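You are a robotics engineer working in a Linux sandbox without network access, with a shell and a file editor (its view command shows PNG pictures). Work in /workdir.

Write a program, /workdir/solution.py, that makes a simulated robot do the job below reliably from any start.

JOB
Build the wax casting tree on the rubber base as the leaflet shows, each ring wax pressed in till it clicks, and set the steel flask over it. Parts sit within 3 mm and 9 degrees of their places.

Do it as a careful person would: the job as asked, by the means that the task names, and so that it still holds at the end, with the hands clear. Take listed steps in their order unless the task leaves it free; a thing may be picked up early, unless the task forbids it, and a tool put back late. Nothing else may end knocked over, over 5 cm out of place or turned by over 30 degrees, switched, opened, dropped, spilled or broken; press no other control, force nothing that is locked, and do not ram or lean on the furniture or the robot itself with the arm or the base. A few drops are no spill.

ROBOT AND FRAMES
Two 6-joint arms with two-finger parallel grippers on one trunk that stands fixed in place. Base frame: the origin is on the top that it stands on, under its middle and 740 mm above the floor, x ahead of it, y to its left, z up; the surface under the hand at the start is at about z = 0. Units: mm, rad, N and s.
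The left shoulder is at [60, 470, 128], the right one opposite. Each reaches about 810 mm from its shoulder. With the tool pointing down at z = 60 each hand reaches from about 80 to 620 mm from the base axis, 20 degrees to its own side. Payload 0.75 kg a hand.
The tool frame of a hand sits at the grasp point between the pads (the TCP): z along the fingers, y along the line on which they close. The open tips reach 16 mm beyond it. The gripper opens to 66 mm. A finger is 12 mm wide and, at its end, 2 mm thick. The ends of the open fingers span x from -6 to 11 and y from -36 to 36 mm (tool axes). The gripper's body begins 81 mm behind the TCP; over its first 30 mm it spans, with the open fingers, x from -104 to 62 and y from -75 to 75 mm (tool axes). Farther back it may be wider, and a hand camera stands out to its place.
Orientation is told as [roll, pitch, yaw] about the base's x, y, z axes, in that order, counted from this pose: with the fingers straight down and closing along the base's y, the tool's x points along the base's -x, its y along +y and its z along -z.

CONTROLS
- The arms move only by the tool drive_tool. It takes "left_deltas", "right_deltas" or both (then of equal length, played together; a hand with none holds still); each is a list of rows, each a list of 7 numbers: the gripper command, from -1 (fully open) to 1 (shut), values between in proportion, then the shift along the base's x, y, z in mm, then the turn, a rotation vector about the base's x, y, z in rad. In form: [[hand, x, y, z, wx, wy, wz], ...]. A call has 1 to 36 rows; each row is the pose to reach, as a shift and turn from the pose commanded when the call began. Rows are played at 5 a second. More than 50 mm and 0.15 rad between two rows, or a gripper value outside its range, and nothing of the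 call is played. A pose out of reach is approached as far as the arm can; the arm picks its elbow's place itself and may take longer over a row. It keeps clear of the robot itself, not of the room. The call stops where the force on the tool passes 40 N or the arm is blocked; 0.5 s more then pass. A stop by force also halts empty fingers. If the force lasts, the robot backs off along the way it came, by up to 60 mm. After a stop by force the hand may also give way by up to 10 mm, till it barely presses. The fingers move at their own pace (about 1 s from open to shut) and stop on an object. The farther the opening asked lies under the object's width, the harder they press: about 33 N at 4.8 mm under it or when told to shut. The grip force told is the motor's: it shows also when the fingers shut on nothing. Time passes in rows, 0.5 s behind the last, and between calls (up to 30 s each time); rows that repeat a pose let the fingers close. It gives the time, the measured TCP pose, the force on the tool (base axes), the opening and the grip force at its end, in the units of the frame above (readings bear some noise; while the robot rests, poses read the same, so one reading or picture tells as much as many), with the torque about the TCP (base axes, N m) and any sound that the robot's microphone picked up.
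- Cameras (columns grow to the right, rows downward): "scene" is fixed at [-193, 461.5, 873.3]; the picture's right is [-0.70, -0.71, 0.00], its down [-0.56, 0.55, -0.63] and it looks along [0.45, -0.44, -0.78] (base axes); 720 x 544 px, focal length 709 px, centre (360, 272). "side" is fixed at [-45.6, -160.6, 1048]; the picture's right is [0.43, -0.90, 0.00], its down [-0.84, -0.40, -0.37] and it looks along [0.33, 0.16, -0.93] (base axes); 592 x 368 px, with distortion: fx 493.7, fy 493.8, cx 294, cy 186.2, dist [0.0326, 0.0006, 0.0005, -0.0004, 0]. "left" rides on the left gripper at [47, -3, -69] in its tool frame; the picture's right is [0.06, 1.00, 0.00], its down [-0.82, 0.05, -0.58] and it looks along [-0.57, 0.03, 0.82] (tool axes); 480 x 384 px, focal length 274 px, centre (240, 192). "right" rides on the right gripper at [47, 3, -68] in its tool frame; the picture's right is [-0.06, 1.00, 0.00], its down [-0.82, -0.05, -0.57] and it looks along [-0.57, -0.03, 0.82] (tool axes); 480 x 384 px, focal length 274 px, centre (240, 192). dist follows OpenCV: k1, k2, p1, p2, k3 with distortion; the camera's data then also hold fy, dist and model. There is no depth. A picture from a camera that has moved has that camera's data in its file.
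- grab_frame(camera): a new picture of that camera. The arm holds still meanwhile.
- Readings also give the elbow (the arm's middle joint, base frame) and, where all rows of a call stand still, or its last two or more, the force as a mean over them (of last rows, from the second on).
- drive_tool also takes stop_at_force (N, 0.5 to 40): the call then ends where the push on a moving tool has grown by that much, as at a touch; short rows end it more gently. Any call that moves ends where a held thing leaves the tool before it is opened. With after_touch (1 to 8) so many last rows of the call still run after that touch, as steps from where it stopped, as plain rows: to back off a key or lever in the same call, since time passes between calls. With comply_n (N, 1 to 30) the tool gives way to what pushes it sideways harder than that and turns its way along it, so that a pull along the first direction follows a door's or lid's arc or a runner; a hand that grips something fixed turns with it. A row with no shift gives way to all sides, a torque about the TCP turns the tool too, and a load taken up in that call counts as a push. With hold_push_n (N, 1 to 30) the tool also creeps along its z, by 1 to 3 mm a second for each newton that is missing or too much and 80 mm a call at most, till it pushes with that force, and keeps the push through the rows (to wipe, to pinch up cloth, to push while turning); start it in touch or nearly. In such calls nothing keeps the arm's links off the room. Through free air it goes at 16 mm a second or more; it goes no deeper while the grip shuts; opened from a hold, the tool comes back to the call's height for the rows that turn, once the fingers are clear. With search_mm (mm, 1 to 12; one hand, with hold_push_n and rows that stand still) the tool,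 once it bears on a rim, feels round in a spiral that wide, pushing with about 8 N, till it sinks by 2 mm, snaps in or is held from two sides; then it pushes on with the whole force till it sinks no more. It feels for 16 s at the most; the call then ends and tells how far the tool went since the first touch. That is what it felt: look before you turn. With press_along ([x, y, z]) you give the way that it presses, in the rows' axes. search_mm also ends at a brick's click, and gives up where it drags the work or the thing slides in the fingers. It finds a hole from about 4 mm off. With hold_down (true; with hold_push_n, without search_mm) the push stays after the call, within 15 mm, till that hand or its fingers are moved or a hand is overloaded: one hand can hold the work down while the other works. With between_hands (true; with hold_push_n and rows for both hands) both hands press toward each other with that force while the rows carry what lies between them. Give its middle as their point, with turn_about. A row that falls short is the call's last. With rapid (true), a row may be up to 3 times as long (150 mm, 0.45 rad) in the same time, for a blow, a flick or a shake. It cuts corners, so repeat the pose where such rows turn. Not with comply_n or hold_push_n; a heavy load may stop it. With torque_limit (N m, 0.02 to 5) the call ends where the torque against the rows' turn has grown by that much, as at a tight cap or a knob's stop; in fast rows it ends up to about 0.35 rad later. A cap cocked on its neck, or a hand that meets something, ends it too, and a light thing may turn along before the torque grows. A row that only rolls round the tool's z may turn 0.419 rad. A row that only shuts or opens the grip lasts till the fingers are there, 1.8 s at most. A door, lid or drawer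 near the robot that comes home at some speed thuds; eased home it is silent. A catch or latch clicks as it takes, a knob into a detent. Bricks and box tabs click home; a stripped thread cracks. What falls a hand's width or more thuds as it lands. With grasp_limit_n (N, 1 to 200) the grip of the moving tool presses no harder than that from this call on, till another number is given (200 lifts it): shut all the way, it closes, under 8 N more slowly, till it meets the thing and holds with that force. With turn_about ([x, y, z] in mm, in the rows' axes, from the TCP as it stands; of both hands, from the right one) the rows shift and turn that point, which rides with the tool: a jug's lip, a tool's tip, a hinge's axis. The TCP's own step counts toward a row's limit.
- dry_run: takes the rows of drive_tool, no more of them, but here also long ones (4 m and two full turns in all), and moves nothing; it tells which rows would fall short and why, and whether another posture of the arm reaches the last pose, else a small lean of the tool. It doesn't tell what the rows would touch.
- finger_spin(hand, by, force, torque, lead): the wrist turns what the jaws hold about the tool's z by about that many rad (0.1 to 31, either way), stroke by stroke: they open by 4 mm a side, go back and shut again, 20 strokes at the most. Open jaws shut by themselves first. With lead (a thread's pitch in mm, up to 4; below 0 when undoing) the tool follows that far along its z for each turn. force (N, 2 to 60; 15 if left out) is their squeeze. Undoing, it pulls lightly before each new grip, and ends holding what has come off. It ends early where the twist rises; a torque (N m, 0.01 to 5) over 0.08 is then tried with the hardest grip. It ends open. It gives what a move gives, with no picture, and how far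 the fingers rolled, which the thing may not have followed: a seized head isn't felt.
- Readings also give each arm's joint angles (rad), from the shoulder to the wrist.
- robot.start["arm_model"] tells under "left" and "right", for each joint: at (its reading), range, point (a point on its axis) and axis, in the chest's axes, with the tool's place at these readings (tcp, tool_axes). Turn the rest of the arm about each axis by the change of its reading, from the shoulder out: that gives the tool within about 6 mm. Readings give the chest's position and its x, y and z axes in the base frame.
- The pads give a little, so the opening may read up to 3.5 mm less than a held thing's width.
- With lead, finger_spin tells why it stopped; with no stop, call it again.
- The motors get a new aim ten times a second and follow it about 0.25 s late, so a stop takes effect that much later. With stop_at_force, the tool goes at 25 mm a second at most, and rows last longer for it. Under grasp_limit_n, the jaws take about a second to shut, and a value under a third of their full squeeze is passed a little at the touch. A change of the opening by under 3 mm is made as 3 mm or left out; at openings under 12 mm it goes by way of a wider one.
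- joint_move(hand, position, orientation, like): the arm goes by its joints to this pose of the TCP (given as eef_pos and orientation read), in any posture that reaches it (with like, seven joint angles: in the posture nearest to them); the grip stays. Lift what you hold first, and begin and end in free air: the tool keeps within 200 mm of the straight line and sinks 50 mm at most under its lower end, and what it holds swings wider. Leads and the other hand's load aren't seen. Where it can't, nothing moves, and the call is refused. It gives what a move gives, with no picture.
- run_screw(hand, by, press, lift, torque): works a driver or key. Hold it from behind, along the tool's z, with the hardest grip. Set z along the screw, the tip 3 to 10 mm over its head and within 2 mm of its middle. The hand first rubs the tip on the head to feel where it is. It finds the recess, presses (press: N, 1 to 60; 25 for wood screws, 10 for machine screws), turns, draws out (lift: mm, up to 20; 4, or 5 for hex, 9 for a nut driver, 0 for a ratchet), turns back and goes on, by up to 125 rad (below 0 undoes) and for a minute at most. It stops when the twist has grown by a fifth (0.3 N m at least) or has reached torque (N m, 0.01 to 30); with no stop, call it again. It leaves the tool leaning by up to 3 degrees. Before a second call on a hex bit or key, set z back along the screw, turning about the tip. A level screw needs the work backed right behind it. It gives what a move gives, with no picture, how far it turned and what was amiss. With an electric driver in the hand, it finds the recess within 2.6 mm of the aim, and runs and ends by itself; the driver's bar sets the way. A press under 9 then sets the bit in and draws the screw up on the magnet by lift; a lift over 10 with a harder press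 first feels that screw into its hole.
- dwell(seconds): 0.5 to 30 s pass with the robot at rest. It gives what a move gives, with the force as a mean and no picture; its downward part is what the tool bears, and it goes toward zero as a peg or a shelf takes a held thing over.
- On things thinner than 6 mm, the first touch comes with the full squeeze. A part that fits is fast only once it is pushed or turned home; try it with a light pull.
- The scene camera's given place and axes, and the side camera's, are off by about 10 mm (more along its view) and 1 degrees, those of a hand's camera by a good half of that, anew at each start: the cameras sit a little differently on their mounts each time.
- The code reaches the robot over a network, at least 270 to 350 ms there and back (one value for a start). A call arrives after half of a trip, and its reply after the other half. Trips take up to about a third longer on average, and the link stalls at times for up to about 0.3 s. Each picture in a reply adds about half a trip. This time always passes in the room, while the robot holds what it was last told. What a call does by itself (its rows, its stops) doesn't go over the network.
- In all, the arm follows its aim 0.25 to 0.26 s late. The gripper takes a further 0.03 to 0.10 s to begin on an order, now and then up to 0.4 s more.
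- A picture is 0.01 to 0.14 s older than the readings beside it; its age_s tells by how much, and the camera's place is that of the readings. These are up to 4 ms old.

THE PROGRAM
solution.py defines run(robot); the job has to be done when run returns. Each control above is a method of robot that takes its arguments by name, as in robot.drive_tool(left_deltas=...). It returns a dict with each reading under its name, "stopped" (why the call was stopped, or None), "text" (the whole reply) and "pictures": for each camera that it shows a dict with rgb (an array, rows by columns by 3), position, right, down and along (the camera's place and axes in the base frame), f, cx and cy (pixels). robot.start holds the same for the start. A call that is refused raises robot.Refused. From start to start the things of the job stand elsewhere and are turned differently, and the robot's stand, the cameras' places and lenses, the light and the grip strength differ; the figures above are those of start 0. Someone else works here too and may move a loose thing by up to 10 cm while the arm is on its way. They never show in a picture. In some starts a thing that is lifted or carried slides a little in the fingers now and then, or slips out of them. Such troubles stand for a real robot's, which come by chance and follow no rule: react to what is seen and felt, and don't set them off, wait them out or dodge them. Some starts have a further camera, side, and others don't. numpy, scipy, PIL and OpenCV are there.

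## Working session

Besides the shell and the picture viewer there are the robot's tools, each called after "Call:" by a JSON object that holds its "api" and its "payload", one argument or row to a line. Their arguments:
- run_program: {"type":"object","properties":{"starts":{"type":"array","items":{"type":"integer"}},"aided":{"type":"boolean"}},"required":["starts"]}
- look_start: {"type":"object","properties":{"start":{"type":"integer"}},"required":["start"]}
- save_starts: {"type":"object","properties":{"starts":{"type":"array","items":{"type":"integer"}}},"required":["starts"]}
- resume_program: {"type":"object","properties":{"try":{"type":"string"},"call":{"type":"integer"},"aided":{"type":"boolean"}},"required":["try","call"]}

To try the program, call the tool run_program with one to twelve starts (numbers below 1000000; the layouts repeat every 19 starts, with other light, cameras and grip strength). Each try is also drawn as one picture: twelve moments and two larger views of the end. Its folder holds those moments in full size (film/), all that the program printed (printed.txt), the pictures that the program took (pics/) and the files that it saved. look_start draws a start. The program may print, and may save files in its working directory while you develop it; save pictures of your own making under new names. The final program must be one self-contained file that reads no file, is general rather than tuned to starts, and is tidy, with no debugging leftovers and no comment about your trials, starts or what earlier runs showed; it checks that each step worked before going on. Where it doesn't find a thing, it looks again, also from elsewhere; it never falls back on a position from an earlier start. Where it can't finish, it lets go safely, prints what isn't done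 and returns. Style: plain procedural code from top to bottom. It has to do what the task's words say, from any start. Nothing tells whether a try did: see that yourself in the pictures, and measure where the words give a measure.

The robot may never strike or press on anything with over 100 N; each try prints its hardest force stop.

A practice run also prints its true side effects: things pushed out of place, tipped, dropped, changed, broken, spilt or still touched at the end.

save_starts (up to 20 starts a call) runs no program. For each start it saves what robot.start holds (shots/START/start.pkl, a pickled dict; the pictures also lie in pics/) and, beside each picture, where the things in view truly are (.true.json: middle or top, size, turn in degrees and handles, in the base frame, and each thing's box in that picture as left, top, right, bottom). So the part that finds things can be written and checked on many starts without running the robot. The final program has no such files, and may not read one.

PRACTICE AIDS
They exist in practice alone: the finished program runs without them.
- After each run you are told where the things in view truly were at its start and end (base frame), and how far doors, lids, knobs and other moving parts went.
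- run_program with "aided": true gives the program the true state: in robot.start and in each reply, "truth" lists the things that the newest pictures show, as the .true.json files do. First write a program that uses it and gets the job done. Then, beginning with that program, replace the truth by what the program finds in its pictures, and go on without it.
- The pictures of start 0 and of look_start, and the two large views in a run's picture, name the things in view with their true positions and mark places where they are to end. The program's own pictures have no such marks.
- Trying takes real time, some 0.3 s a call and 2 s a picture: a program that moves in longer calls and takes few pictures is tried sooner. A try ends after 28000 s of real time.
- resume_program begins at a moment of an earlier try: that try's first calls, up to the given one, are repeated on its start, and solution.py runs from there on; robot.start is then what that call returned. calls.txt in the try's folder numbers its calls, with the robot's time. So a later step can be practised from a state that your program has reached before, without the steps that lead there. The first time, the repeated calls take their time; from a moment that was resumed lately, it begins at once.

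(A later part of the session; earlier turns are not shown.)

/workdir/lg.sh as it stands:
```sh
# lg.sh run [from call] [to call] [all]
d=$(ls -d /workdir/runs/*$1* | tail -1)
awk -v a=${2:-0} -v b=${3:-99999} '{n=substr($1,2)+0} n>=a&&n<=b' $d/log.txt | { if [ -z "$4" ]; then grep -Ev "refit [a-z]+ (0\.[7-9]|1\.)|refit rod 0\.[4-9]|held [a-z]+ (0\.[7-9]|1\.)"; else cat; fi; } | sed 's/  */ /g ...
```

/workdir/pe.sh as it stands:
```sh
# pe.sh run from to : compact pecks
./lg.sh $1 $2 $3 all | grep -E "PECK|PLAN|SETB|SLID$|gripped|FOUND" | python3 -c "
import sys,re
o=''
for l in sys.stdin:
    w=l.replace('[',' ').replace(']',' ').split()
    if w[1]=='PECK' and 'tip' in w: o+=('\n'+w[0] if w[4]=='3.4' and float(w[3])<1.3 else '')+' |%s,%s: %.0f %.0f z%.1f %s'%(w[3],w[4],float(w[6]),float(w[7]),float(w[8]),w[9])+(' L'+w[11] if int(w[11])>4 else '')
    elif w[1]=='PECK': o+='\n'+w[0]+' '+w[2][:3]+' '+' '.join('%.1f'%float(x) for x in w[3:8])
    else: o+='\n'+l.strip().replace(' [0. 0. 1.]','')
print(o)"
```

```bash
cd /workdir && cat src/p5.py src/p6.py
```

```text
# ---------------------------------------------------------------- keeping clear

# Gripper rail, camera, bracket and wrist in the hand's frame, as lowest and highest corner.
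HAND_BOXES = np.array([[(-34, -75, -127), (26, 75, -96)], [(26, -25, -135), (59, 25, -79)],
                       [(-108, -30, -165), (-30, 30, -116)], [(-35, -40, -245), (35, 40, -127)]], float)


def other(arm):
    return world.arms[arm is world.arms[0]]


def cloud_of(things):
    return np.concatenate([apply(place(t), t.shape.cloud) for t in things])


def obstacles(arm):
    """Points on everything but what the arm holds, and on the other hand."""
    hand = np.concatenate([box(*corners.T.ravel())[::9, 0] for corners in HAND_BOXES])
    return np.r_[cloud_of(all_but(*world.astray, *load(arm)) + tree()), apply(other(arm).T, hand)]


def outside(margins):
    return norm(np.maximum(margins, 0)) + np.minimum(margins.max(-1), 0)


def elbow_room(arm, hand):
    """How far the upper arm and the wrist stay inside the table's edge, beyond which a wall may stand."""
    q = joints(arm, hand @ inv(TIPS)) - arm.errors[:6]
    outward = max(arm.side * UPPER_ARM[2] * np.sin(q[1]) * np.sin(q[0]),
                  arm.side * (apply(hand, [-40, 0, -140]) - arm.shoulder)[1] + 30)
    return 90 - outward


def clearance(arm, hand, opening, points):
    """The room left around the fingers, and around the rest of the hand and the forearm."""
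    origins = chain(arm, joints(arm, hand @ inv(TIPS)))[0]
    elbow, forearm = origins[2], origins[3] - origins[2]
    tall = points[points[:, 2] > origins[3, 2] - 110] - elbow
    body = norm(tall - np.outer(np.clip(tall @ forearm / FOREARM ** 2, 0, 1), forearm)).min(initial=99) - 45
    body = min(body, 10 + 4 * (elbow_room(arm, hand) - 10))
    local = apply(inv(hand), points)
    local = local[(abs(local - [-25, 0, -110]) < [125, 115, 160]).all(1)]
    for low, high in HAND_BOXES:
        body = min(body, outside(np.maximum(low - local, local - high)).min(initial=99),
                   hand[2, 3] + np.minimum(hand[2, :3] * low, hand[2, :3] * high).sum())
    x, y, z = local.T
    y = abs(y) - opening / 2
    x0, x1, y0, y1 = (np.interp(-z, [-s[4] for s in FINGER], [s[k] for s in FINGER]) for k in range(4))
    margins = np.c_[np.maximum(x0 - x, x - x1), np.maximum(y0 - y, y - y1), np.maximum(z, -96 - z)]
    return outside(margins).min(initial=99), body


def raised(arm, hand, height, inward=0.):
    """The pose at another height, moved toward or away from the shoulder as far as the arm needs."""
    toward = np.r_[arm.shoulder[:2] - hand[:2, 3], 0]
    poses = [shift(*toward / norm(toward) * (inward + d) + (height - hand[2, 3]) * UP) @ hand
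             for d in sorted(range(-160, 130, 5), key=abs)]
    return next((T for T in poses if joint_room(arm, T) > -.02 and elbow_room(arm, T) > 13), poses[0])


def route_room(arm, poses, points, near):
    """The room for the hand and its load, step by step on the way through these poses."""
    carried = apply(inv(arm.T), cloud_of(load(arm)))[::5] if load(arm) else np.zeros((1, 3))
    rooms = []
    for q in subdivide(np.array([joints_for(arm, T) for T in poses]), .09):
        hand = true_hand(arm, chain(arm, np.clip(q, JOINT_LOW, JOINT_HIGH))[2])
        cargo = apply(hand, carried)
        rooms.append(min(25, cargo[:, 2].min(), near.query(cargo, distance_upper_bound=25)[0].min(),
                         *clearance(arm, hand, arm.opening, points)))
        if rooms[-1] < min(rooms[0], 0):
            break
    return rooms


def climb(arm, hand, height):
    return [hand] + [raised(arm, hand, z) for z in np.linspace(hand[2, 3], max(height, hand[2, 3]), 4)[1:]]


def travel(arm, goal):
    """Goes up, across as low as is safe, and down to the goal."""
    points, lowest = obstacles(arm), max(min(arm.T[2, 3], goal[2, 3]), 55)
    near, routes, safe = cKDTree(points), [], lowest
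    if apart(arm.T, goal) > 80:  # high enough for loose things, wherever someone may have put them
        line = np.linspace(arm.T[:2, 3], goal[:2, 3])
        hanging = arm.T[2, 3] - cloud_of(load(arm))[:, 2].min() if load(arm) else 0
        safe = max([lowest] + [cloud_of([t])[:, 2].max() + hanging + 20 for t in world.things
                               if t.rest and norm(line - t.T[:2, 3]).min() < t.shape.radius + 170])
    heights = [*np.arange(safe, 330, 30), *np.arange(safe - 20, lowest, -30)]
    for inward, height in [(d, h) for d in (0, 60, -60, 140) for h in heights]:
        up, down = climb(arm, arm.T, height), climb(arm, goal, height)
        across = [up[-1], *[raised(arm, T, T[2, 3], inward) for T in (up[-1], down[-1]) if inward], down[-1]]
        room = min(route_room(arm, across, points, near))
        for rooms in [route_room(arm, leg, points, near) for leg in (up, down) if room > 0]:
            if min(rooms) < min(rooms[0] - 3, 8):
                room = min(room, *rooms)
        routes.append((room, up + across + down[::-1]))
        if room > 21:
            break
    room, poses = max(routes, key=first)
    if room < 2:
        raise NoWay('there is no clear way for the arm')
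    pin_aim(arm)
    poses = [T for T, before in zip(poses[1:-1], poses) if norm(diff(T, before)) > .01] + [goal]
    move(arm, [aim_for(arm, T) for T in poses], 30 if load(arm) else 42)


def steer(arm, goal, step=6., free=True):
    """Moves the hand straight to the goal, leading each joint by the lag that it has in that direction."""
    way = diff(goal, arm.T)
    count = int(max(norm(way[:3]) / step, norm(way[3:]) / .06)) + 1
    path = np.array([joints_for(arm, nudge(arm.T, way * k / count)) for k in range(count + 1)])
    if abs(np.diff(path, axis=0)).max() > .5:
        raise Trouble('the arm cannot follow a straight line there')
    rising = .5 + np.clip((path[-1] - path[0]) / .003, -.5, .5)
    share = np.array([1 - rising, rising])
    move(arm, np.r_[path, path[-1:]] - (share * lags(arm, path[-1])).sum(0))
    if free and arm.force[2] < PRESSING:
        arm.lag += .35 * share * np.clip(joints(arm, arm.read) - path[-1], -.02, .02)


def settle_at(arm, goal, tolerance=1., tries=3, **how):
    for _ in range(tries):
        steer(arm, goal, **how)
        if norm(diff(arm.T, goal) * [1, 1, .6, 30, 30, 30]) < tolerance or arm.force[2] > PRESSING:
            break


def park(arm):
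    if norm(arm.T[:3, 3] - view_pose(arm, *PARKED)[:3, 3]) > 40:
        travel(arm, view_pose(arm, *PARKED))


def visit(arm, goal):
    park(other(arm))
    travel(arm, goal)


# ---------------------------------------------------------------- planning

TILTS = (0, .25, -.25, .5, -.5)
ROUND = np.arange(12) * PI / 6
RINGS = ('blue', 'green', 'purple')
# The turns after which each kind of thing is the same as before.
SYMMETRIES = dict(rod=QUARTERS, runner=QUARTERS, flask=[turn(z=a) for a in ROUND],
                  spacer=[turn(z=a) @ flip for a in ROUND for flip in (shift(), shift(z=34) @ turn(x=PI))],
                  **{kind: QUARTERS[::2] for kind in RINGS})
SOCKETS = [(0, BRANCH), (BRANCH, 0), (-BRANCH, 0), (0, -BRANCH)]  # from the back to the front


def fan(point, yaws, tilts, width, depth=0., cost=0.):
    """Grasps about a point of a thing: the hand's pose in the thing's frame, the width, and a price."""
    return [Record(T=point @ turn(z=yaw) @ turn(y=tilt) @ DOWN @ shift(z=depth), width=width, cost=cost)
            for yaw in yaws for tilt in tilts]


def grasps(kind):
    """What lies flat is taken at half a right angle, so that the opposite lean stands it up."""
    square, across, steep = ROUND[::3], ROUND[3::6], (1.25, PI / 2, 1.9)
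    if kind == 'rod':
        return (fan(shift(z=33), square, TILTS, 8.) + fan(shift(z=33), square, [.785], 8., -1)
                + fan(shift(z=38), square, steep, 8., 1.5))
    if kind == 'runner':
        found = [g for tilt in TILTS for g in fan(shift(z=2.2 + 5 * abs(tilt)), square + PI / 4, [tilt], 23.4)]
        for socket in [quarter @ shift(BRANCH, 0, 6) for quarter in QUARTERS]:
            found += fan(socket, ROUND[[0, 1, 5, 6, 7, 11]], TILTS + (.8, -.8), 10.2, 2.5, 14)
            found += fan(socket @ turn(x=PI), (0, PI), (.95, -.95), 10.2, 1, 14)
            found += fan(socket @ turn(x=PI), (0, PI), (0, .5, -.5, 1.5, -1.5, 2, -2), 10.2, 2.5, 40)
        return found
    if kind == 'spacer':
        return [g for end in SYMMETRIES[kind][:2] for z in (20, 26)
                for g in fan(end @ shift(z=z), ROUND, TILTS + (.785,), 17.8, 3, (z - 20) / 3)
                ] + fan(shift(z=17), ROUND, [PI / 2], 17.8, 6)
    if kind == 'flask':
        return [g for bearing in ROUND for g in fan(turn(z=bearing) @ shift(0, 43.7, 102), (0, PI), TILTS, 2.7)]
    found = fan(shift(z=-3.7), across, TILTS, 21.3, 1) + fan(shift(z=-3.7), across, (.65, .785), 21.3, 0, 2)
    found += fan(shift(z=-3), across, [.95], 21.3, .6, 2)
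    for roll in (0, .4, -.4):
        price = 2 + 5 * abs(roll)
        found += fan(turn(y=roll) @ shift(z=3), across, [2.15], 21.3, .6, price)
        found += fan(turn(y=roll + PI) @ shift(z=-3.7), across, [.785], 21.3, 0, price)
        for side in (roll, roll + PI):
            found += fan(turn(y=side), across, steep, 21.3, 1.4, price)
            found += fan(turn(y=side) @ shift(x=9.2), across, [PI / 2], 4.8, 1.8, price + 12)
    height, width = dict(blue=(3.5, 7.2), green=(2, 9.8), purple=(5, 14))[kind]
    return found + fan(shift(z=height), (0, PI), TILTS, width)


def odd_grasps(kind):
    """More ways to take a fallen ring, at any roll that is clear of stem and head: across it, by wall or by faces."""
    found, angles = [], np.arange(24) * PI / 12
    for roll in angles:
        spin = turn(y=roll)
        if abs(spin[2, 0]) < (.9 if kind == 'blue' else .6):
            found += fan(spin, [PI / 2], angles, 21.3, 2, 10 + 6 * abs(spin[2, 0]))
        if -.8 < spin[2, 0] < (2 if kind == 'blue' else .4):
            found += fan(spin @ shift(x=9.2), ROUND[3::6], angles[abs(np.sin(angles)) > .7], 4.8, 1.8, 20)
        if kind == 'blue' or spin[2, 2] < .3:
            found += fan(spin @ shift(z=3.5), (0, PI), [0], 7.2, 0, 10)
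    return found


def stem_hidden(thing, T, camera):
    """The shares of a plain ring's stem, the only sign of its roll, that its band and the rod hide from a camera."""
    if thing.kind != 'blue':
        return np.zeros(2)
    sight = cKDTree(np.linspace(apply(T, -STEM_TIP * UP), camera[:3, 3], 120))
    band, rod = apply(T, thing.shape.centres[thing.shape.centres[:, 2] > -10]), cloud_of([part('rod', 'red')])
    return np.clip([1 - sight.query(band)[0].min() / 3, 2 - sight.query(rod)[0].min() / 3], 0, 1)


def pose_cost(arm, hand, opening, points, rise, slack=0.):
    """How awkward a pose of the hand is; infinite where it is out of reach or would touch something."""
    lean = np.arccos(np.clip(-hand[2, 2], -1, 1))
    if lean > 1 + .15 * slack or hand[2, 3] + slack < abs(hand[2, :2]) @ [4.9, opening / 2]:
        return np.inf
    room = min(joint_room(arm, hand), joint_room(arm, shift(z=rise) @ hand)) + .04 * slack
    if room < .03 or elbow_room(arm, shift(z=rise) @ hand) < 8 - 6 * slack:
        return np.inf
    by_fingers, by_body = np.add(clearance(arm, hand, opening, points), [2.3 * slack, 6 * slack])
    if by_fingers < .8 or by_body < 10:
        return np.inf
    stretch = max(0, .85 - joints(arm, hand @ inv(TIPS))[2])
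    return .4 / room + 25 * stretch + 16 / (by_fingers + 1) + 40 / by_body + 5 * lean - hand[2, 0] + 8 * abs(hand[2, 1])


def surroundings(spot, *ignored):
    """Points on the things around a spot, thinned out with distance."""
    points = cloud_of(all_but(*ignored))
    return np.r_[points[norm(points[:, :2] - spot) < 70], points[::7]]


def options(thing, poses, margin, rise, slack=0., fallen=False):
    """The ways in which an arm can hold a thing at one of the poses, the least awkward first."""
    points, found = surroundings(poses[0][:2, 3], thing), []
    for grasp in grasps(thing.kind) + (odd_grasps(thing.kind) if fallen else []):
        for arm in world.arms:
            cost, k = min((pose_cost(arm, T @ grasp.T, grasp.width + margin, points, rise, slack), k)
                          for k, T in enumerate(poses))
            if cost < np.inf:
                found.append(Record(cost=cost + grasp.cost, arm=arm, grasp=grasp, thing=thing, goal=poses[k],
                                    opening=grasp.width + margin, entry=UP, exit=UP, rest=None))
    return sorted(found, key=lambda way: way.cost)


def ways_to_take(thing, slack):
    """The options for picking a thing up, each with the sides from which the hand comes and to which it leaves."""
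    def free(way, side, opening):
        return all(pose_cost(way.arm, shift(*s * side) @ thing.T @ way.grasp.T, opening, points, 0, slack) < np.inf
                   for s in ((8, 20, 35) if thing.rest else (4, 9, 15, 24, 35)))

    points, body, found = surroundings(thing.T[:2, 3], thing), cloud_of([thing]), []
    fallen = thing.kind in RINGS and (not thing.rest or thing.rest == 'lying' and slack)
    ways = options(thing, [thing.T], 12 - 4 * slack, 35, slack, fallen)
    if thing.rest:
        return [way for way in ways if free(way, UP, way.opening)]
    near = cKDTree(points)
    exits = sorted(((sum(near.query(body + s * side)[0].min() < 2.5 for s in range(8, 60, 4)) + 1 - side[2], side)
                    for side in np.r_[[UP], .6 * circle(12) + .8 * UP, .8 * circle(12) + .6 * UP]), key=first)
    for way in ways[:40]:
        way.entry = -(thing.T @ way.grasp.T)[:3, 2]
        snags, way.exit = next((row for row in exits[:12] if free(way, row[1], way.grasp.width)), (np.inf, UP))
        failures = sum(norm(diff(T, way.grasp.T) * [1, 1, 1, 15, 15, 15]) < 8 for T in thing.tried)
        way.cost = 3 * way.cost + 8 * snags + 30 * (1 - way.entry[2]) + 20 * failures
        if way.cost < np.inf and free(way, way.entry, way.opening):
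            found.append(way)
    return sorted(found, key=lambda way: way.cost)


def free_spots(thing, *ends):
    """Spots of the table with room for a thing, those nearest to the given poses first."""
    spots = grid(20, 480, -400, 400, 20)
    room = cKDTree(cloud_of(all_but(thing))[:, :2]).query(spots)[0] - min(thing.shape.radius, 46)
    detour = sum(norm(spots - T[:2, 3]) ** 2 for T in ends) ** .5 + 4 * np.maximum(45 - room, 0)
    return spots[room > 16][np.argsort(detour[room > 16])]


def good_rests(kind):
    """The ways to leave a thing on the table, as (name, pose) with each of its like sides up."""
    found = {}
    for rest, (lie, _) in RESTS[kind].items():
        if rest == ('lying' if kind in RINGS + ('rod',) else 'upright'):
            found.update({tuple((lie @ S)[2].round(2)): (rest, lie @ S) for S in SYMMETRIES[kind]})
    return list(found.values())


def best_way(ways, T, points):
    """Of these ways to hold a thing, the one that suits the pose T best, with the cost of both."""
    return min(((w.cost + pose_cost(w.arm, T @ w.grasp.T, w.grasp.width + 12, points, 35), w) for w in ways), key=first)


def plan_relay(takes, mounts):
    """Where to set a thing down so that it can be taken again, by either arm, in a way that mounts it."""
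    thing, plans = takes[0].thing, []
    reach = 560 + 44 * (thing.kind == 'flask')
    for rest, lie in good_rests(thing.kind):
        now, later = ([w for w in ways if (lie @ w.grasp.T)[2, 2] < -.54][:30] for ways in (takes, mounts))
        spots = [spot for spot in free_spots(thing, thing.T, world.base.T)
                 if all(any(norm(spot - w.arm.shoulder[:2]) < reach for w in ways) for ways in (now, later))]
        for spot in spots[:12] + spots[12:200:8]:
            points = surroundings(spot, thing)
            for T in [on_table(*spot, yaw) @ lie for yaw in ROUND]:
                price = best_way(later, T, points)[0]
                if price < min((plan.cost for plan in plans), default=np.inf):
                    cost, way = best_way(now, T, points)
                    plans.append(Record(**{**vars(way), 'cost': cost + price, 'goal': T, 'rest': rest}))
    return plans


def plan_move(things, seat, rise):
    """The best next move for one of these things: to the seat, to a resting pose, or else just into the open."""
    for slack in (0, .5, 1):
        plans, choices = [], []
        for thing in things:
            takes = ways_to_take(thing, slack)
            turns = QUARTERS if slack and thing.kind in ('blue', 'green') else SYMMETRIES[thing.kind]
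            mounts = options(thing, [seat @ S for S in turns], 0, rise, slack)
            for way in mounts:
                way.cost += stem_hidden(thing, way.goal, way.goal @ way.grasp.T @ way.arm.camera) @ [20, 25]
            mounts = sorted((way for way in mounts if way.grasp.cost < 10), key=lambda way: way.cost)
            for take in takes:
                plans += [Record(**{**vars(take), 'cost': take.cost + way.cost, 'goal': seat}) for way in mounts
                          if way.arm is take.arm and np.array_equal(way.grasp.T, take.grasp.T)]
                if thing.rest in (None, 'inverted'):
                    plans.append(Record(**{**vars(take), 'cost': take.cost + 40, 'goal': None}))
            if takes and mounts:
                choices.append((takes, mounts))
        for takes, mounts in choices:
            if min((plan.cost for plan in plans), default=np.inf) > takes[0].cost + mounts[0].cost + 16:
                plans += plan_relay(takes, mounts)
        if min((plan.cost for plan in plans), default=np.inf) < np.inf:
            return min(plans, key=lambda plan: plan.cost)
    raise Trouble(f'neither arm can bring the {title(things[0])} to its place')


def choose_front():
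    """Turns the base's frame by quarters till a leaning hand comes at the tree most easily from its -y side."""
    def cost(arm, T):
        return min(pose_cost(arm, T @ shift(z=90) @ turn(z=-PI / 2) @ turn(y=.85) @ DOWN, 22, points, 20), 99)

    def effort(T):
        greens = min(sum(cost(arm, T @ shift(*socket)) for socket in SOCKETS)
                     + .005 * sum(norm(t.T[:3, 3] - arm.shoulder) for t in loose('green', 'green'))
                     for arm in world.arms)
        return greens + min(cost(arm, T @ Q) for arm in world.arms for Q in QUARTERS[1::2])

    base, points = world.base, surroundings(world.base.T[:2, 3], *tree())
    base.T = min((base.T @ Q for Q in QUARTERS), key=effort)
```

```bash
cd /workdir && cat src/p7.py
```

```text
# ---------------------------------------------------------------- watching

def free_sight(pic):
    """The part of a picture that the fingers and their load leave free."""
    hiding = fingers(pic) + [(t.shape, pic.hand @ inv(pic.arm.T) @ place(t), t.colour) for t in load(pic.arm)]
    return cv2.erode((render(pic, hiding) == 0).astype(np.uint8), np.ones((5, 5)), borderValue=0)


def find_opening(pic, frames, edge, spread):
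    """Near these frames, the pose at which an edge is darkest inside and brightest outside, with that contrast."""
    spots = [shift(*spot) for spot in grid(-spread, spread, -spread, spread, .25)]
    poses = (np.array(frames)[:, None] @ spots).reshape(-1, 4, 4)
    sides = [project(pic, edge * (1 + d / norm(edge).min()) @ poses[:, :3, :3].swapaxes(1, 2) + poses[:, None, :3, 3])
             for d in (-.55, .55)]
    shown = np.minimum(*[sample(free_sight(pic), pixels, cv2.INTER_NEAREST) for pixels in sides])
    inner, outer = (sample(pic.rgb[..., 0].astype(np.float32), pixels) for pixels in sides)
    merit = (np.tanh(3 * (outer - inner) / (outer + inner + 10)) * shown).mean(1)
    best = poses[merit.argmax()]
    near = (merit > .9 * merit.max()) & (abs(poses - best).max((1, 2)) < 1) & (poses[:, :3, 0] @ best[:3, 0] > .9)
    if not near.any():
        return best, 0.
    offset = np.average([diff(T, best) for T in poses[near]], 0, merit[near] - .9 * merit.max())
    return nudge(best, offset), merit.max()


def find_hole(pic):
    """Turns the base's frame till its square hole lies on the dark square in the picture; tells whether that shows."""
    base, side = world.base, np.c_[np.full(9, 4.3), np.linspace(-3.6, 3.6, 9), np.zeros(9)]
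    frames = [base.T @ shift(z=22) @ turn(z=yaw) for yaw in np.radians(np.arange(-55, 56))]
    hole, contrast = find_opening(pic, frames, np.concatenate([apply(Q, side) for Q in QUARTERS]), 1.5)
    log('hole', f'{contrast:.2f}', diff(hole, frames[55]) * DEG, np.degrees(yaw_of(hole)) % 90)
    if contrast > .3:
        base.T = base.T @ turn(z=(yaw_of(inv(base.T) @ hole) + PI / 4) % (PI / 2) - PI / 4)
    return contrast > .3


def find_socket(pic, frame, spread):
    return find_opening(pic, [frame], 2.1 * circle(24), spread)


def refit_rod(pic, rod):
    """The mounted rod leans in its hole; the dark socket in its top shows which way."""
    if any(t.kind in RINGS for t in load(rod)):
        return True
    plumb = place(rod.owner) @ rod.seat
    top, contrast = find_socket(pic, plumb @ shift(z=76), 4.5)
    x, y, _ = apply(inv(plumb), top[:3, 3]) / 76
    log('refit rod', f'{contrast:.2f}', np.r_[x, y] * 76)
    if contrast > .5:
        rod.T = rod.seat @ turn(-y, x)
    return contrast > .5


def cover(pic, thing):
    """The share of a thing's visible pixels that have its colour."""
    drawn = render(pic, [(thing.shape, place(thing), thing.colour)] + neighbours(pic, [thing])) == 1
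    return (pic.masks[thing.colour][drawn] > .3).sum() / max(drawn.sum(), 100) if thing.colour in pic.masks else 0


def play_of(thing):
    """The larger moves that a mounted thing can make: a runner tips toward a socket, and a loose ring swivels."""
    if thing.kind == 'runner':
        return [Q @ shift(10 + 8 * a) @ turn(y=a) @ shift(-10) @ inv(Q) for Q in QUARTERS for a in (.1, .2)]
    return [turn(z=a) for a in np.arange(-1.4, 1.5, .4) if thing.kind in RINGS and thing.clicks < 1]


def refit(pic, thing, slide=0):
    """Updates a resting or mounted thing from a picture; tells whether it shows there, or None if it is hidden."""
    swivel = 1e-4 if thing.kind in ('base', 'flask', 'spacer') and thing.rest != 'lying' else .1
    reaches = (20, 14, 10, 6, 4, 2) if slide and thing.kind == 'flask' else (8, 6, 4, 2)
    if thing.rest:
        rock = dict(purple=(.01, .14), rod=(.03, .03)).get(thing.kind, (.01, .01))
        anchor = settled(thing) if slide else pose(settled(thing)[:3, :3], thing.T[:3, 3])
        prior = trust([*((6, 6, 1.5) if slide else (2, 2, .8)), *rock, swivel], upright(anchor))
    elif thing.owner is None:
        anchor, prior = thing.T, trust([2, 2, 1, .05, .05, .05])
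    elif thing.kind == 'rod':
        return refit_rod(pic, thing)
    else:
        play = .7 if thing.kind == 'spacer' else 2
        anchor = place(thing.owner) @ thing.seat @ turn(z=yaw_of(thing.T))
        prior = trust([play, play, play / 2, .05, .05, swivel])
    if slide and thing is world.base and load(thing):  # the tree shows better than the base under it
        result = fit(pic, [thing], prior, 0, (3, 2), anchor, fit(pic, tree(), prior, slide, reaches, anchor).T)
    else:
        result = max((fit(pic, [thing], prior, s, reaches, anchor) for s in {slide, 0}), key=lambda r: r.score)
    if thing.owner and result.score < .9:
        rivals = [fit(pic, [thing], prior, slide, reaches, anchor @ T, anchor @ T) for T in play_of(thing)]
        result = max([result] + [r for r in rivals if r.score > result.score + .05], key=lambda r: r.score)
    log('refit', thing.kind, f'{result.score:.2f} {result.length:.0f}', diff(result.T, place(thing)) * DEG, diff(result.T, anchor)[2:] * DEG[2:])
    if result.length * norm(result.T[:3, 3] - pic.T[:3, 3]) / pic.f < min(1.6 * thing.shape.radius, 55):
        return None
    if result.score < .55:
        return bool(cover(pic, thing) > .8)
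    put(thing, result.T, thing.owner)
    return True


def mismatch(pic, thing, T):
    """The pixels that belie a pose of a thing, against its own: its colour beside it, and other colours within it."""
    items, coloured = [(thing.shape, T, thing.colour)] + neighbours(pic, [thing]), pic.masks[thing.colour] > .5
    labels, blobs = render(pic, items), cv2.connectedComponents(grow(coloured, 5))[1]
    alike = np.array([False] + [colour == thing.colour for _, _, colour in items])[labels]
    beside = coloured & (grow(alike, 5) == 0) & np.isin(blobs, blobs[labels == 1])
    within = ~coloured & (pic.luma > 45) & (grow(labels != 1, 5) == 0)
    return (beside.sum() + within.sum()) / ((labels == 1).sum() + 100)


def refit_held(pic, thing):
    """Updates where a thing sits between the fingers, even if it has slid; tells whether it shows there."""
    def judged(result):
        result.wrong = mismatch(pic, thing, result.T) if ring else 0.
        result.merit = result.score * (result.length > 60) - 2 * result.wrong - .1 * norm(diff(result.T, before)[3:])
        return result

    before, ring = place(thing), thing.kind in RINGS
    roll = np.r_[0, 0, 0, before[:3, 1]] * .15 * (ring and stem_hidden(thing, before, pic.T).max() < .7)
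    firm, slack = (np.linalg.inv(np.linalg.inv(trust(play, pic.hand, before)) + np.outer(roll, roll))
                   for play in ([1.5, .4, 1, .04, .06, .04], [7, 1, 5, .15, .3, .15]))
    result = judged(fit(pic, [thing], firm, 0, (8, 5, 3, 2), pic.hand @ thing.gripped))
    moved = diff(result.T, pic.hand @ thing.gripped)
    strained = moved @ firm @ moved > 6
    if strained or result.score < .72 or result.wrong > .02:
        starts = [before @ turn(y=a) for a in (np.arange(-1.2, 1.3, .3) if ring else [0])]
        slid = max((judged(fit(pic, [thing], slack, slide, (18, 14, 10, 8, 5, 3, 2)[0 if slide else 3:], T, T))
                    for slide in (0, 40) for T in starts), key=lambda r: r.merit)
        plain = not ring or slid.wrong < .8 * result.wrong - .012
        log('slid?', f'{result.score:.2f} {result.wrong:.3f} > {slid.score:.2f} {slid.wrong:.3f} {moved @ firm @ moved:.1f}')
        if slid.length > 60 and slid.score > result.score + (-.03 if strained else .08 if plain else .25):
            log('SLID', diff(inv(pic.hand) @ slid.T, thing.gripped) * DEG)
            result, thing.gripped = slid, inv(pic.hand) @ slid.T
    log('held', thing.kind, f'{result.score:.2f} {result.length:.0f} {result.wrong:.3f}', diff(inv(pic.hand) @ result.T, thing.gripped) * DEG)
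    if result.score < .45 or result.length < 60:
        return result.length < 60 or cover(pic, thing) > .5
    put(thing, result.T, pic.arm)
    if roll.any():
        thing.gripped = thing.gripped @ turn(y=diff(inv(thing.gripped) @ thing.T, shift())[4])
    return True


def mark_astray(*things):
    world.astray += [t for t in things if not any(t is u for u in world.astray)]


def lineage(thing):
    return lineage(thing.owner) + [thing] if hasattr(thing, 'kind') else []


def watch(arm, thing=None, slide=0):
    """Looks at what the hand holds, and at a thing with all that it is mounted on."""
    pic, rod = look(arm), part('rod', 'red')
    if rod.owner is world.base and any(t.kind == 'runner' for t in lineage(thing)):
        refit_rod(pic, rod)
    for held in load(arm):
        if not refit_held(pic, held):
            raise Trouble(f'the {title(held)} does not show in the fingers')
    unseen = [t for t in lineage(thing) if refit(pic, t, slide if t.owner is None else slide // 3) is False]
    if unseen and unseen[-1] is thing:
        mark_astray(*unseen)
        raise Trouble(f'the {title(thing)} does not show where it was')
    return pic


def find_tree_turn(pic):
    """After the base was moved: the turn at which the parts on it fit the picture best."""
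    base, found = world.base, []
    for T in [base.T @ turn(z=yaw) for yaw in np.arange(-PI / 2, PI / 2, .1)]:
        base.T = T
        result = fit(pic, load(base), trust([2, 2, 1, .02, .02, .05]))
        found.append((result.score, T @ turn(z=diff(result.T, place(load(base)[0]))[5])))
    base.T = max(found, key=first)[1]


# ---------------------------------------------------------------- searching

def come_to_rest(thing):
    """Names the way in which a loose thing rests; one that is propped on something gets no name."""
    heights, thing.rest = cloud_of([thing])[:, 2], None
    for rest, (lie, _) in RESTS[thing.kind].items():
        T = min((thing.T @ S for S in SYMMETRIES[thing.kind]), key=lambda T: norm(T[2, :3] - lie[2, :3]).round(3))
        guess, resting = new_thing(thing.kind, thing.colour, T, rest), apply(lie, thing.shape.cloud)[:, 2]
        if (norm(T[2, :3] - lie[2, :3]) < .8 and abs(np.ptp(heights) - np.ptp(resting)) < 3.4
                and abs(heights.mean() - resting.mean()) < 3.5
                and (rest != 'racked' or holder_of(guess)) and apart(T, world.base.T) > 52):
            thing.T, thing.rest = settled(guess), rest
            return


def pictures_from(views):
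    """Takes a picture from each of the poses to which there is a clear way, noting how the tree stands in it."""
    for arm, view in views:
        try:
            visit(arm, view)
        except NoWay:
            continue
        if not load(arm) and arm.opening < 60:
            set_opening(arm, 66)
        pic = look(arm)
        pic.shown = [t for t in tree() if apart(view, world.base.T) < 170 and refit(pic, t, 6 if t.owner else 25)]
        yield pic


def views_around(point, count, hiding=()):
    """Poses from which one hand sees a point from near by, past these things, and from sides as different as can be."""
    arm, views = min(world.arms, key=lambda a: norm(a.shoulder - point) + .1 * norm(a.T[:3, 3] - point)), []
    points = surroundings(point[:2], *load(arm))
    for grasp in fan(shift(*point), ROUND, (0, .35, -.7), 0):
        for distance in (60, 90, 120, 150):
            hand = grasp.T @ shift(z=-distance)
            if hand[2, 3] > 75 and joint_room(arm, hand) > .05 and min(clearance(arm, hand, 66, points)) > 22:
                views.append((hand, apply(hand, arm.camera[:3, 3]) - point))
                break
    if hiding:
        near = cKDTree(cloud_of(hiding))
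        gaps = [near.query(point + np.linspace(.1 * sight, sight))[0].min() for _, sight in views]
        views = [view for view, gap in zip(views, gaps) if gap >= min(12, np.median(gaps))]
    chosen = sorted(views, key=lambda view: norm(diff(view[0], arm.T)[3:]))[:1]
    while 0 < len(chosen) < count:
        chosen.append(min(views, key=lambda v: max(v[1] @ c[1] / norm(c[1]) for c in chosen) / norm(v[1])))
    return [(arm, hand) for hand, _ in chosen]


def stray_pixels(pic, thing):
    """Where a picture shows a thing's colour and no other known thing accounts for it."""
    known = all_but(thing, *world.astray)
    labels = render(pic, [(t.shape, place(t), t.colour) for t in known])
    alike = np.isin(labels, [k + 1 for k, t in enumerate(known) if t.colour == thing.colour or t.kind == 'leaflet'])
    stray = (pic.masks[thing.colour] > .5) & (grow(alike, 7) == 0)
    return cv2.morphologyEx(stray.astype(np.uint8), cv2.MORPH_OPEN, np.ones((2, 2)))


def fit_views(pics, thing):
    """Fits a thing's whole pose to several pictures; tells how well it explains them."""
    prior = trust([6, 6, 6, .25, .25, .25])
    for reaches in ((7, 5), (4, 3), (2,)):
        fits = [fit(pic, [thing], prior, 0, reaches) for pic in pics]
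        pull = sum((f.info + prior / 9) @ diff(f.T, thing.T) for f in fits)
        thing.T = nudge(thing.T, np.linalg.solve(sum(f.info + prior / 9 for f in fits), pull))
    drawn = np.array([render(pic, [(thing.shape, thing.T, thing.colour)] + neighbours(pic, [thing])) == 1
                      for pic in pics])
    right = (drawn & [pic.masks[thing.colour] > .5 for pic in pics]).sum()
    overlap = right / ((drawn | [pic.stray for pic in pics]).sum() + 1)
    return (overlap + sum(f.score * f.length for f in fits) / (sum(f.length for f in fits) + 20)) / 2


def make_out(pics, thing, point):
    """The pose, however it is turned, in which a thing near the point explains the pictures; or None."""
    shape = thing.shape
    for margin in (45, 12):
        rays = []
        for pic in pics:
            middle, distance = project(pic, point), norm(point - pic.T[:3, 3])
            near = norm(np.indices(pic.luma.shape).T.swapaxes(0, 1) - middle[::-1]) * distance / pic.f
            pic.stray = (pic.unexplained > 0) & (near < shape.radius + margin)
            if pic.stray.sum() > 40:
                way = ray(pic, np.argwhere(pic.stray).mean(0)[::-1])
                rays.append((pic, (np.eye(3) - np.outer(way, way) / (way @ way)) * pic.stray.sum() * distance ** 2))
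        if len(rays) < 2:
            return None
        point = np.linalg.lstsq(sum(A for _, A in rays), sum(A @ pic.T[:3, 3] for pic, A in rays), rcond=None)[0]
    random = np.random.default_rng(0)
    area = norm(np.cross(shape.quads[:, 2] - shape.quads[:, 0], shape.quads[:, 3] - shape.quads[:, 1]))
    body = random.choice(shape.centres, 110, p=area / area.sum())
    turns, misfit = Rotation.random(2500, random).as_matrix(), 0
    for pic, _ in rays:
        pixels = project(pic, (body - body.mean(0)) @ turns.swapaxes(1, 2) + point).astype(np.float32)
        seen = random.choice(np.argwhere(pic.stray)[:, ::-1], 40).astype(np.float32)
        gap = cv2.distanceTransform((pic.masks[thing.colour] < .5).astype(np.uint8), cv2.DIST_L2, 3)
        misfit += np.minimum(sample(gap, pixels), 5).mean(1) + np.mean([norm(pixels - s).min(1) for s in seen], 0)
    guesses = []
    for R in turns[np.argsort(misfit)[[*range(12), *range(12, 60, 4)]]]:
        thing.T = pose(R, point - R @ body.mean(0))
        guesses.append((fit_views(pics, thing), thing.T))
    thing.T = max(guesses, key=first)[1]
    merit = fit_views(pics, thing)
    log('make_out', thing.kind, point, f'{merit:.2f}', np.sort([g[0] for g in guesses])[::-3], thing.T[:3, 3], thing.T[2, :3])
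    return thing.T if merit > .55 else None


def inspect(thing, point):
    """Looks at a spot from all sides; if the thing lies there, notes how, and tells so."""
    pics, before = [], thing.T
    for pic in pictures_from(views_around(point, 4, load(world.base))):
        pic.unexplained = stray_pixels(pic, thing)
        pics.append(pic)
    if make_out(pics, thing, point) is None:
        thing.T = before
        return False
    if thing.kind == 'rod':  # only its socket tells its ends apart
        thing.T = max((thing.T, thing.T @ shift(z=76) @ turn(x=PI)), key=lambda T: max(
            [find_socket(pic, T @ shift(z=76), 1)[1] for pic in pics if apply(inv(T), pic.T[:3, 3])[2] > 100] or [.2]))
    come_to_rest(thing)
    for S in SYMMETRIES[thing.kind] if thing.host else []:
        error = inv(place(thing.host) @ thing.seat) @ thing.T @ S
        if norm(error[:3, 3]) < 4 and error[2, 2] > .98:
            put(thing, thing.T @ S, thing.host)
            break
    log('FOUND', thing.kind, thing.rest, thing.owner is not None, place(thing)[:3, 3], place(thing)[2, :3])
    return True


def recognise_again(pics, thing):
    """Takes over the pose of such a thing if the newest picture shows one that rests free; tells whether it does."""
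    world.things = all_but(thing)
    if thing.kind == 'flask':
        found = [find_flask(pics[-4:], grid(-40, 600, -520, 520, 5))] if len(pics) > 2 else []
    else:
        near = cKDTree(cloud_of(all_but(*world.astray))[:, :2])
        found = [t for t in detect(pics[-1], thing.colour) if t.kind == 'base' or t.merit > .78 and t.kind != 'rod'
                 and t.rest != 'racked' and near.query(cloud_of([t])[:, :2])[0].min() > 6]
    world.things.append(thing)
    found = [t for t in found if t and t.kind == thing.kind]
    if found:
        match = min(found, key=lambda t: apart(t.T, thing.T))
        keep_turn = turn(z=yaw_of(thing.T) - yaw_of(match.T)) if thing.kind == 'base' else shift()
        thing.T, thing.rest = settled(match) @ keep_turn, match.rest
    return bool(found)


def stray_spots(pic, thing):
    """The spots at which a picture shows enough of a thing's colour to be worth a closer look."""
    stray, spots = stray_pixels(pic, thing), []
    count, blobs, _, centres = cv2.connectedComponentsWithStats(grow(stray, 7))
    for k in range(1, count):
        line = [ground(pic, centres[k], z) for z in (15, 45, 75, 100)]
        spot = next((p for p in line if load(world.base) and norm(p[:2] - world.base.T[:2, 3]) < 50), line[0])
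        area = stray[blobs == k].sum() * (norm(spot - pic.T[:3, 3]) / pic.f) ** 2
        if area > .2 * thing.shape.radius ** 2 and -100 < spot[0] < 620 and abs(spot[1]) < 560:
            spots.append(spot)
    return spots


def search(thing):
    """Finds a thing again that is not where it was thought to be: first near by, then all over the table."""
    last, small = apply(place(thing), thing.shape.middle), thing.kind not in ('base', 'flask')
    if thing.owner:
        if any(t is thing for pic in pictures_from(views_around(last, 3)) for t in pic.shown):
            return
        put(thing, place(thing), None)
        mark_astray(*[t for t in load(thing) if t.clicks < 1])
    if small and not thing.rest and apart(thing.T, world.base.T) < 60:
        if thing.host and inspect(thing, last) or inspect(thing, np.r_[last[:2], 15]):
            return
    arm = min(world.arms, key=lambda a: norm(a.T[:2, 3] - last[:2]))
    x, y, _ = last - arm.shoulder
    views = [(arm, view_pose(arm, aside - arm.side * np.arctan2(y, x), np.clip(np.hypot(x, y) + out, 220, 490),
                             180, swivel, .1, 0))
             for aside, out, swivel in ((0, 30, 0), (-.15, -30, 1), (.15, -30, -1), (0, -70, 0))]
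    views += [(a, view_pose(a, *view) @ turn(z=swivel))
              for swivel in (.3, -.3) for a in (arm, other(arm)) for view in VIEWS]
    pics, inspected = [], []
    for pic in pictures_from(views):
        pics = pics[-3:] + [pic]
        if recognise_again(pics, thing):
            if thing is world.base and load(thing):
                find_tree_turn(pic)
            log('FOUND', thing.kind, thing.rest, thing.T[:3, 3])
            return
        for spot in stray_spots(pic, thing) if small else []:
            if sum(norm(spot - s) < 40 for s in inspected) < 2:
                inspected.append(spot)
                if inspect(thing, spot):
                    return
    raise Trouble(f'the {title(thing)} is nowhere to be seen')
```

```bash
cd /workdir && ./pe.sh 045_start98 0 2000 | head -60; ls runs/045_start98/ck_* | head -30
```

```text
#48 PLAN rod left 6 None [142.21 -80.87 6.31] 8.0 [-0. -0. -1.]
#59 gripped rod 6.8 27.6 [1.42 0.93 0.79 -0.06 0.09 0.05]
#73 rod -0.2 0.2 -8.0 0.1 0.0
#77 PLAN runner left 11 None [141.8 -79.63 19.97] 23.4 [-0.17 -0.17 -0.97]
#86 gripped runner 22.6 28.2 [0.21 -1.17 -1.38 0.26 0. 0.12]
#99 run -0.6 -0.2 -7.1 0.6 0.0
#105 PLAN blue left 10 None [129.52 -54.83 46.5 ] 21.3 [0. 0.25 -0.97]
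#114 gripped blue 21.0 6.6 [-0.16 -0.18 -0.42 0.2 0.07 0.34]
#119 SETBACK the blue ring cannot be mounted the way that it is held
#120 SETBACK there is no room to set the blue ring down
#121 SETBACK there is no room to set the blue ring down
#121 SETBACK there is no room to set the blue ring down
#121 SETBACK there is no room to set the blue ring down
#121 SETBACK there is no room to set the blue ring down
#121 SETBACK there is no room to set the blue ring down
#121 SETBACK there is no room to set the blue ring down
runs/045_start98/ck_105.pkl
runs/045_start98/ck_117.pkl
runs/045_start98/ck_119.pkl
runs/045_start98/ck_120.pkl
runs/045_start98/ck_121.pkl
runs/045_start98/ck_46.pkl
runs/045_start98/ck_61.pkl
runs/045_start98/ck_77.pkl
runs/045_start98/ck_88.pkl
```

```bash
cd /workdir && cat dv.py src/dev.py src/drop.py build.py; cat lg.sh pe.sh rp.sh
```

```text
exec(open('/workdir/sol.py').read()+open('/workdir/src/dev.py').read())
from mont import mont
import glob,sys,time
def picnums(folder): return sorted(int(f.split('/')[-1][:-4]) for f in glob.glob(f'/workdir/runs/{folder}/v/*.pkl'))
def overlay(pic,things=None,scale=1,crop=None):
    im=cv2.resize(pic.rgb,None,fx=scale,fy=scale,interpolation=cv2.INTER_CUBIC)
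    items=[(t.shape,place(t),t.colour) for t in (things if things is not None else world.things)]+fingers(pic)
    lab=render(pic,items)
    for k in range(len(items)):
        P,n,l=outline(pic,items,k,lab)
        if len(P):
            for u in ((project(pic,P)+.5)*scale-.5).round().astype(int): im[u[1]:u[1]+1+(scale>2),u[0]:u[0]+1+(scale>2)]=(255,0,255) if items[k][2] not in('purple','red','orange') else (0,255,255)
    if crop is not None:
        c,r=crop;u=project(pic,np.array(c,float)) if len(c)==3 else np.array(c)
        x,y=(np.clip(u,r,[480-r,384-r])*scale).astype(int);r=int(r*scale);im=im[y-r:y+r,x-r:x+r].copy()
    cv2.putText(im,str(getattr(pic,'n','')),(3,14),0,.5,(255,255,0),1)
    return im
import pickle; unstrip=_unstrip
def misses(pic,thing,reach=2):
    items=[(thing.shape,place(thing),thing.colour)]+neighbours(pic,[thing])
    P,n,l=outline(pic,items,0,render(pic,items))
    if not len(P): return np.zeros((0,3)),np.zeros(0),np.zeros(0)
    u=project(pic,P);e,ok=find_edges(pic,thing.colour,u,n,reach)
    return apply(inv(place(thing)),P)[ok],((e-u)*n).sum(1)[ok],(apply(inv(pic.T),P)[:,2]/pic.f)[ok]
def ck(run,n):
    f=sorted(glob.glob(f'/workdir/runs/*{run}*'))[-1];unstrip(open(f'{f}/ck_{n}.pkl','rb').read())
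import pickle as _pk, time as _tm, os as _os, sys as _sys, glob as _gl
np.set_printoptions(precision=2,suppress=True,linewidth=220)
_sys.path.insert(0,'/workdir');DEG=np.r_[1,1,1,57.3,57.3,57.3]
class _Dev:
    def __init__(s,robot,n=0):
        s.r=robot;s.n=n;s.Refused=robot.Refused;s.start=robot.start;s.truth={};s.t0=_tm.time();s.time=0
        s.f=open('log.txt','w',buffering=1);s.c=open('replies.txt','w',buffering=1);s.note(robot.start)
    def note(s,rep):
        for t in rep.get('truth') or []: s.truth.setdefault(t['name'],[])
        if rep.get('truth'): s.last_truth=rep['truth']
    def __getattr__(s,name):
        fn=getattr(s.r,name)
        def call(**kw):
            s.n+=1;rep=fn(**kw);s.note(rep);s.time=rep.get('time',s.time)
            if name!='grab_frame':
                h=kw.get('hand') or ('left' if 'left_deltas' in kw else 'right')
                skip=('left_','right_','left joints','right joints','chest','time','pictures','text','truth','stops so')
                extra={k:v for k,v in rep.items() if not k.startswith(skip) and v}
                opt={k:(len(v) if 'deltas' in k else v) for k,v in kw.items() if k not in('position','orientation','like','hand')}
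                s.c.write(f"#{s.n} t{rep.get('time')} {name[:5]} {opt} {rep.get(h+'_eef_pos')} F{rep.get(h+'_ft_force')} o{rep.get(h+'_opening')} g{rep.get(h+'_finger_force')} {extra or ''}\n")
            return rep
        return call
def log(*a):
    if world.robot is not None and isinstance(world.robot,_Dev): print(f'#{world.robot.n}',*a,file=world.robot.f)
    else: print(*a)
def _strip():
    for t in world.things: t.shape=None
    s=_pk.dumps({k:v for k,v in vars(world).items() if k!='robot'})
    for t in world.things: t.shape=SHAPES[t.kind]
    return s
def _unstrip(s):
    vars(world).update(_pk.loads(s))
    if not isinstance(world.astray,list): world.astray=[]
    for t in world.things: t.shape=SHAPES[t.kind];vars(t).setdefault('seat',None);vars(t).setdefault('clicks',int(vars(t).get('clicked',0)));vars(t).setdefault('presses',0);vars(t).setdefault('host',None);vars(t).setdefault('tried',[])
    for a in world.arms: vars(a).setdefault('lag',USUAL_LAG.copy());a.owner=None
def checkpoint(tag=''):
    open(f'ck_{world.robot.n}.pkl','wb').write(_strip());log('CHECKPOINT',tag,f'real {_tm.time()-world.robot.t0:.0f}s sim {world.robot.time:.0f}s')
def resume(robot,folder,n):
    _unstrip(open(f'/workdir/runs/{folder}/ck_{n}.pkl','rb').read());sp=part('spacer','red')
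    if sp.owner is not None and sp.owner is world.base: sp.owner=part('rod','red');sp.T=sp.seat=shift(z=28)
    world.robot=_Dev(robot,n)
_look=look
def look(arm):
    pic=_look(arm);pic.n=world.robot.n
    _os.makedirs('v',exist_ok=True)
    _pk.dump((arm.name,{k:v for k,v in vars(pic).items() if k not in('arm','luma','chroma','masks','rgb')},cv2.imencode('.png',pic.rgb)[1],_strip(),getattr(world.robot,'__dict__',{}).get('last_truth')),open(f'v/{pic.n}.pkl','wb'))
    return pic
def load_pic(folder,n):
    name,d,png,w,truth=_pk.load(open(f'/workdir/runs/{folder}/v/{n}.pkl','rb'));_unstrip(w)
    return develop(Record(arm=[a for a in world.arms if a.name==name][0],rgb=cv2.imdecode(png,1),truth=truth,**d))
def find(kind,colour=None): return [t for t in world.things if t.kind==kind and colour in(None,t.colour) and t.owner is None]
def tru(word):
    return [(t['centre'],t.get('yaw'),t.get('tilt')) for t in world.robot.last_truth if word in t['name']]

_K=int(_os.getcwd().split('start')[-1])
_todo={96:['blue4s','purple1r'],98:['blue3s','green4s'],99:['rod1r','orange1s','spacer1r'],100:['orange1r','blue1r','green2s'],101:['rod1s','blue2s','purple1s'],
       102:['spacer1s','green3s'],104:['yellow1s','green1r'],105:['green1s','yellow1r','flask1r']}[_K]
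_rng=np.random.default_rng(_K);_ins=insert
def insert(arm,thing,parent,seat):
    n=sum(t.colour==thing.colour and t.kind==thing.kind for t in tree())+1
    for mode in 'sr':
        key=f'{thing.colour if thing.kind=="runner" else thing.kind}{n}{mode}'
        if key in _todo:
            _todo.remove(key);log('TESTDROP',key)
            if mode=='s':
                seat=fit_seat(arm,thing,parent,seat,40);a=_rng.uniform(0,6.3)
                visit(arm,shift(6*np.cos(a),6*np.sin(a),30)@mouth(thing.kind,parent,seat)[1]@inv(thing.T));lift(arm,-18)
            else: lift(arm,0 if thing.kind=='flask' else 60)
            set_opening(arm,thing.width+8);lift(arm,30);set_opening(arm,0,grasp_limit_n=200)
            raise Trouble('test drop')
    _ins(arm,thing,parent,seat)
_ck=checkpoint
class _Stop(Exception): pass
def checkpoint(tag=''):
    _ck(tag)
    if world.robot.n>1200: raise _Stop
_run2=run
def run(robot):
    try: _run2(robot)
    except _Stop: print('cut')
import sys,glob
s=''.join(open(f).read() for f in sorted(glob.glob('/workdir/src/p*.py'))).rstrip()+'\n'
open('/workdir/sol.py','w').write(s)
for extra in sys.argv[1:]: s+='\n\n'+open(f'/workdir/src/{extra}.py').read()
open('/workdir/solution.py','w').write(s)
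# lg.sh run [from call] [to call] [all]
d=$(ls -d /workdir/runs/*$1* | tail -1)
awk -v a=${2:-0} -v b=${3:-99999} '{n=substr($1,2)+0} n>=a&&n<=b' $d/log.txt | { if [ -z "$4" ]; then grep -Ev "refit [a-z]+ (0\.[7-9]|1\.)|refit rod 0\.[4-9]|held [a-z]+ (0\.[7-9]|1\.)"; else cat; fi; } | sed 's/  */ /g; s/\[ /[/g' | cut -c1-140
# pe.sh run from to : compact pecks
./lg.sh $1 $2 $3 all | grep -E "PECK|PLAN|SETB|SLID$|gripped|FOUND" | python3 -c "
import sys,re
o=''
for l in sys.stdin:
    w=l.replace('[',' ').replace(']',' ').split()
    if w[1]=='PECK' and 'tip' in w: o+=('\n'+w[0] if w[4]=='3.4' and float(w[3])<1.3 else '')+' |%s,%s: %.0f %.0f z%.1f %s'%(w[3],w[4],float(w[6]),float(w[7]),float(w[8]),w[9])+(' L'+w[11] if int(w[11])>4 else '')
    elif w[1]=='PECK': o+='\n'+w[0]+' '+w[2][:3]+' '+' '.join('%.1f'%float(x) for x in w[3:8])
    else: o+='\n'+l.strip().replace(' [0. 0. 1.]','')
print(o)"
awk -v a=$2 -v b=$3 '{n=substr($1,2)+0} n>=a&&n<=b' $(ls -d /workdir/runs/*$1 | tail -1)/replies.txt | sed "s/ t[0-9.]* drive {'\w*_deltas'://; s/,//g" | cut -c1-130
```

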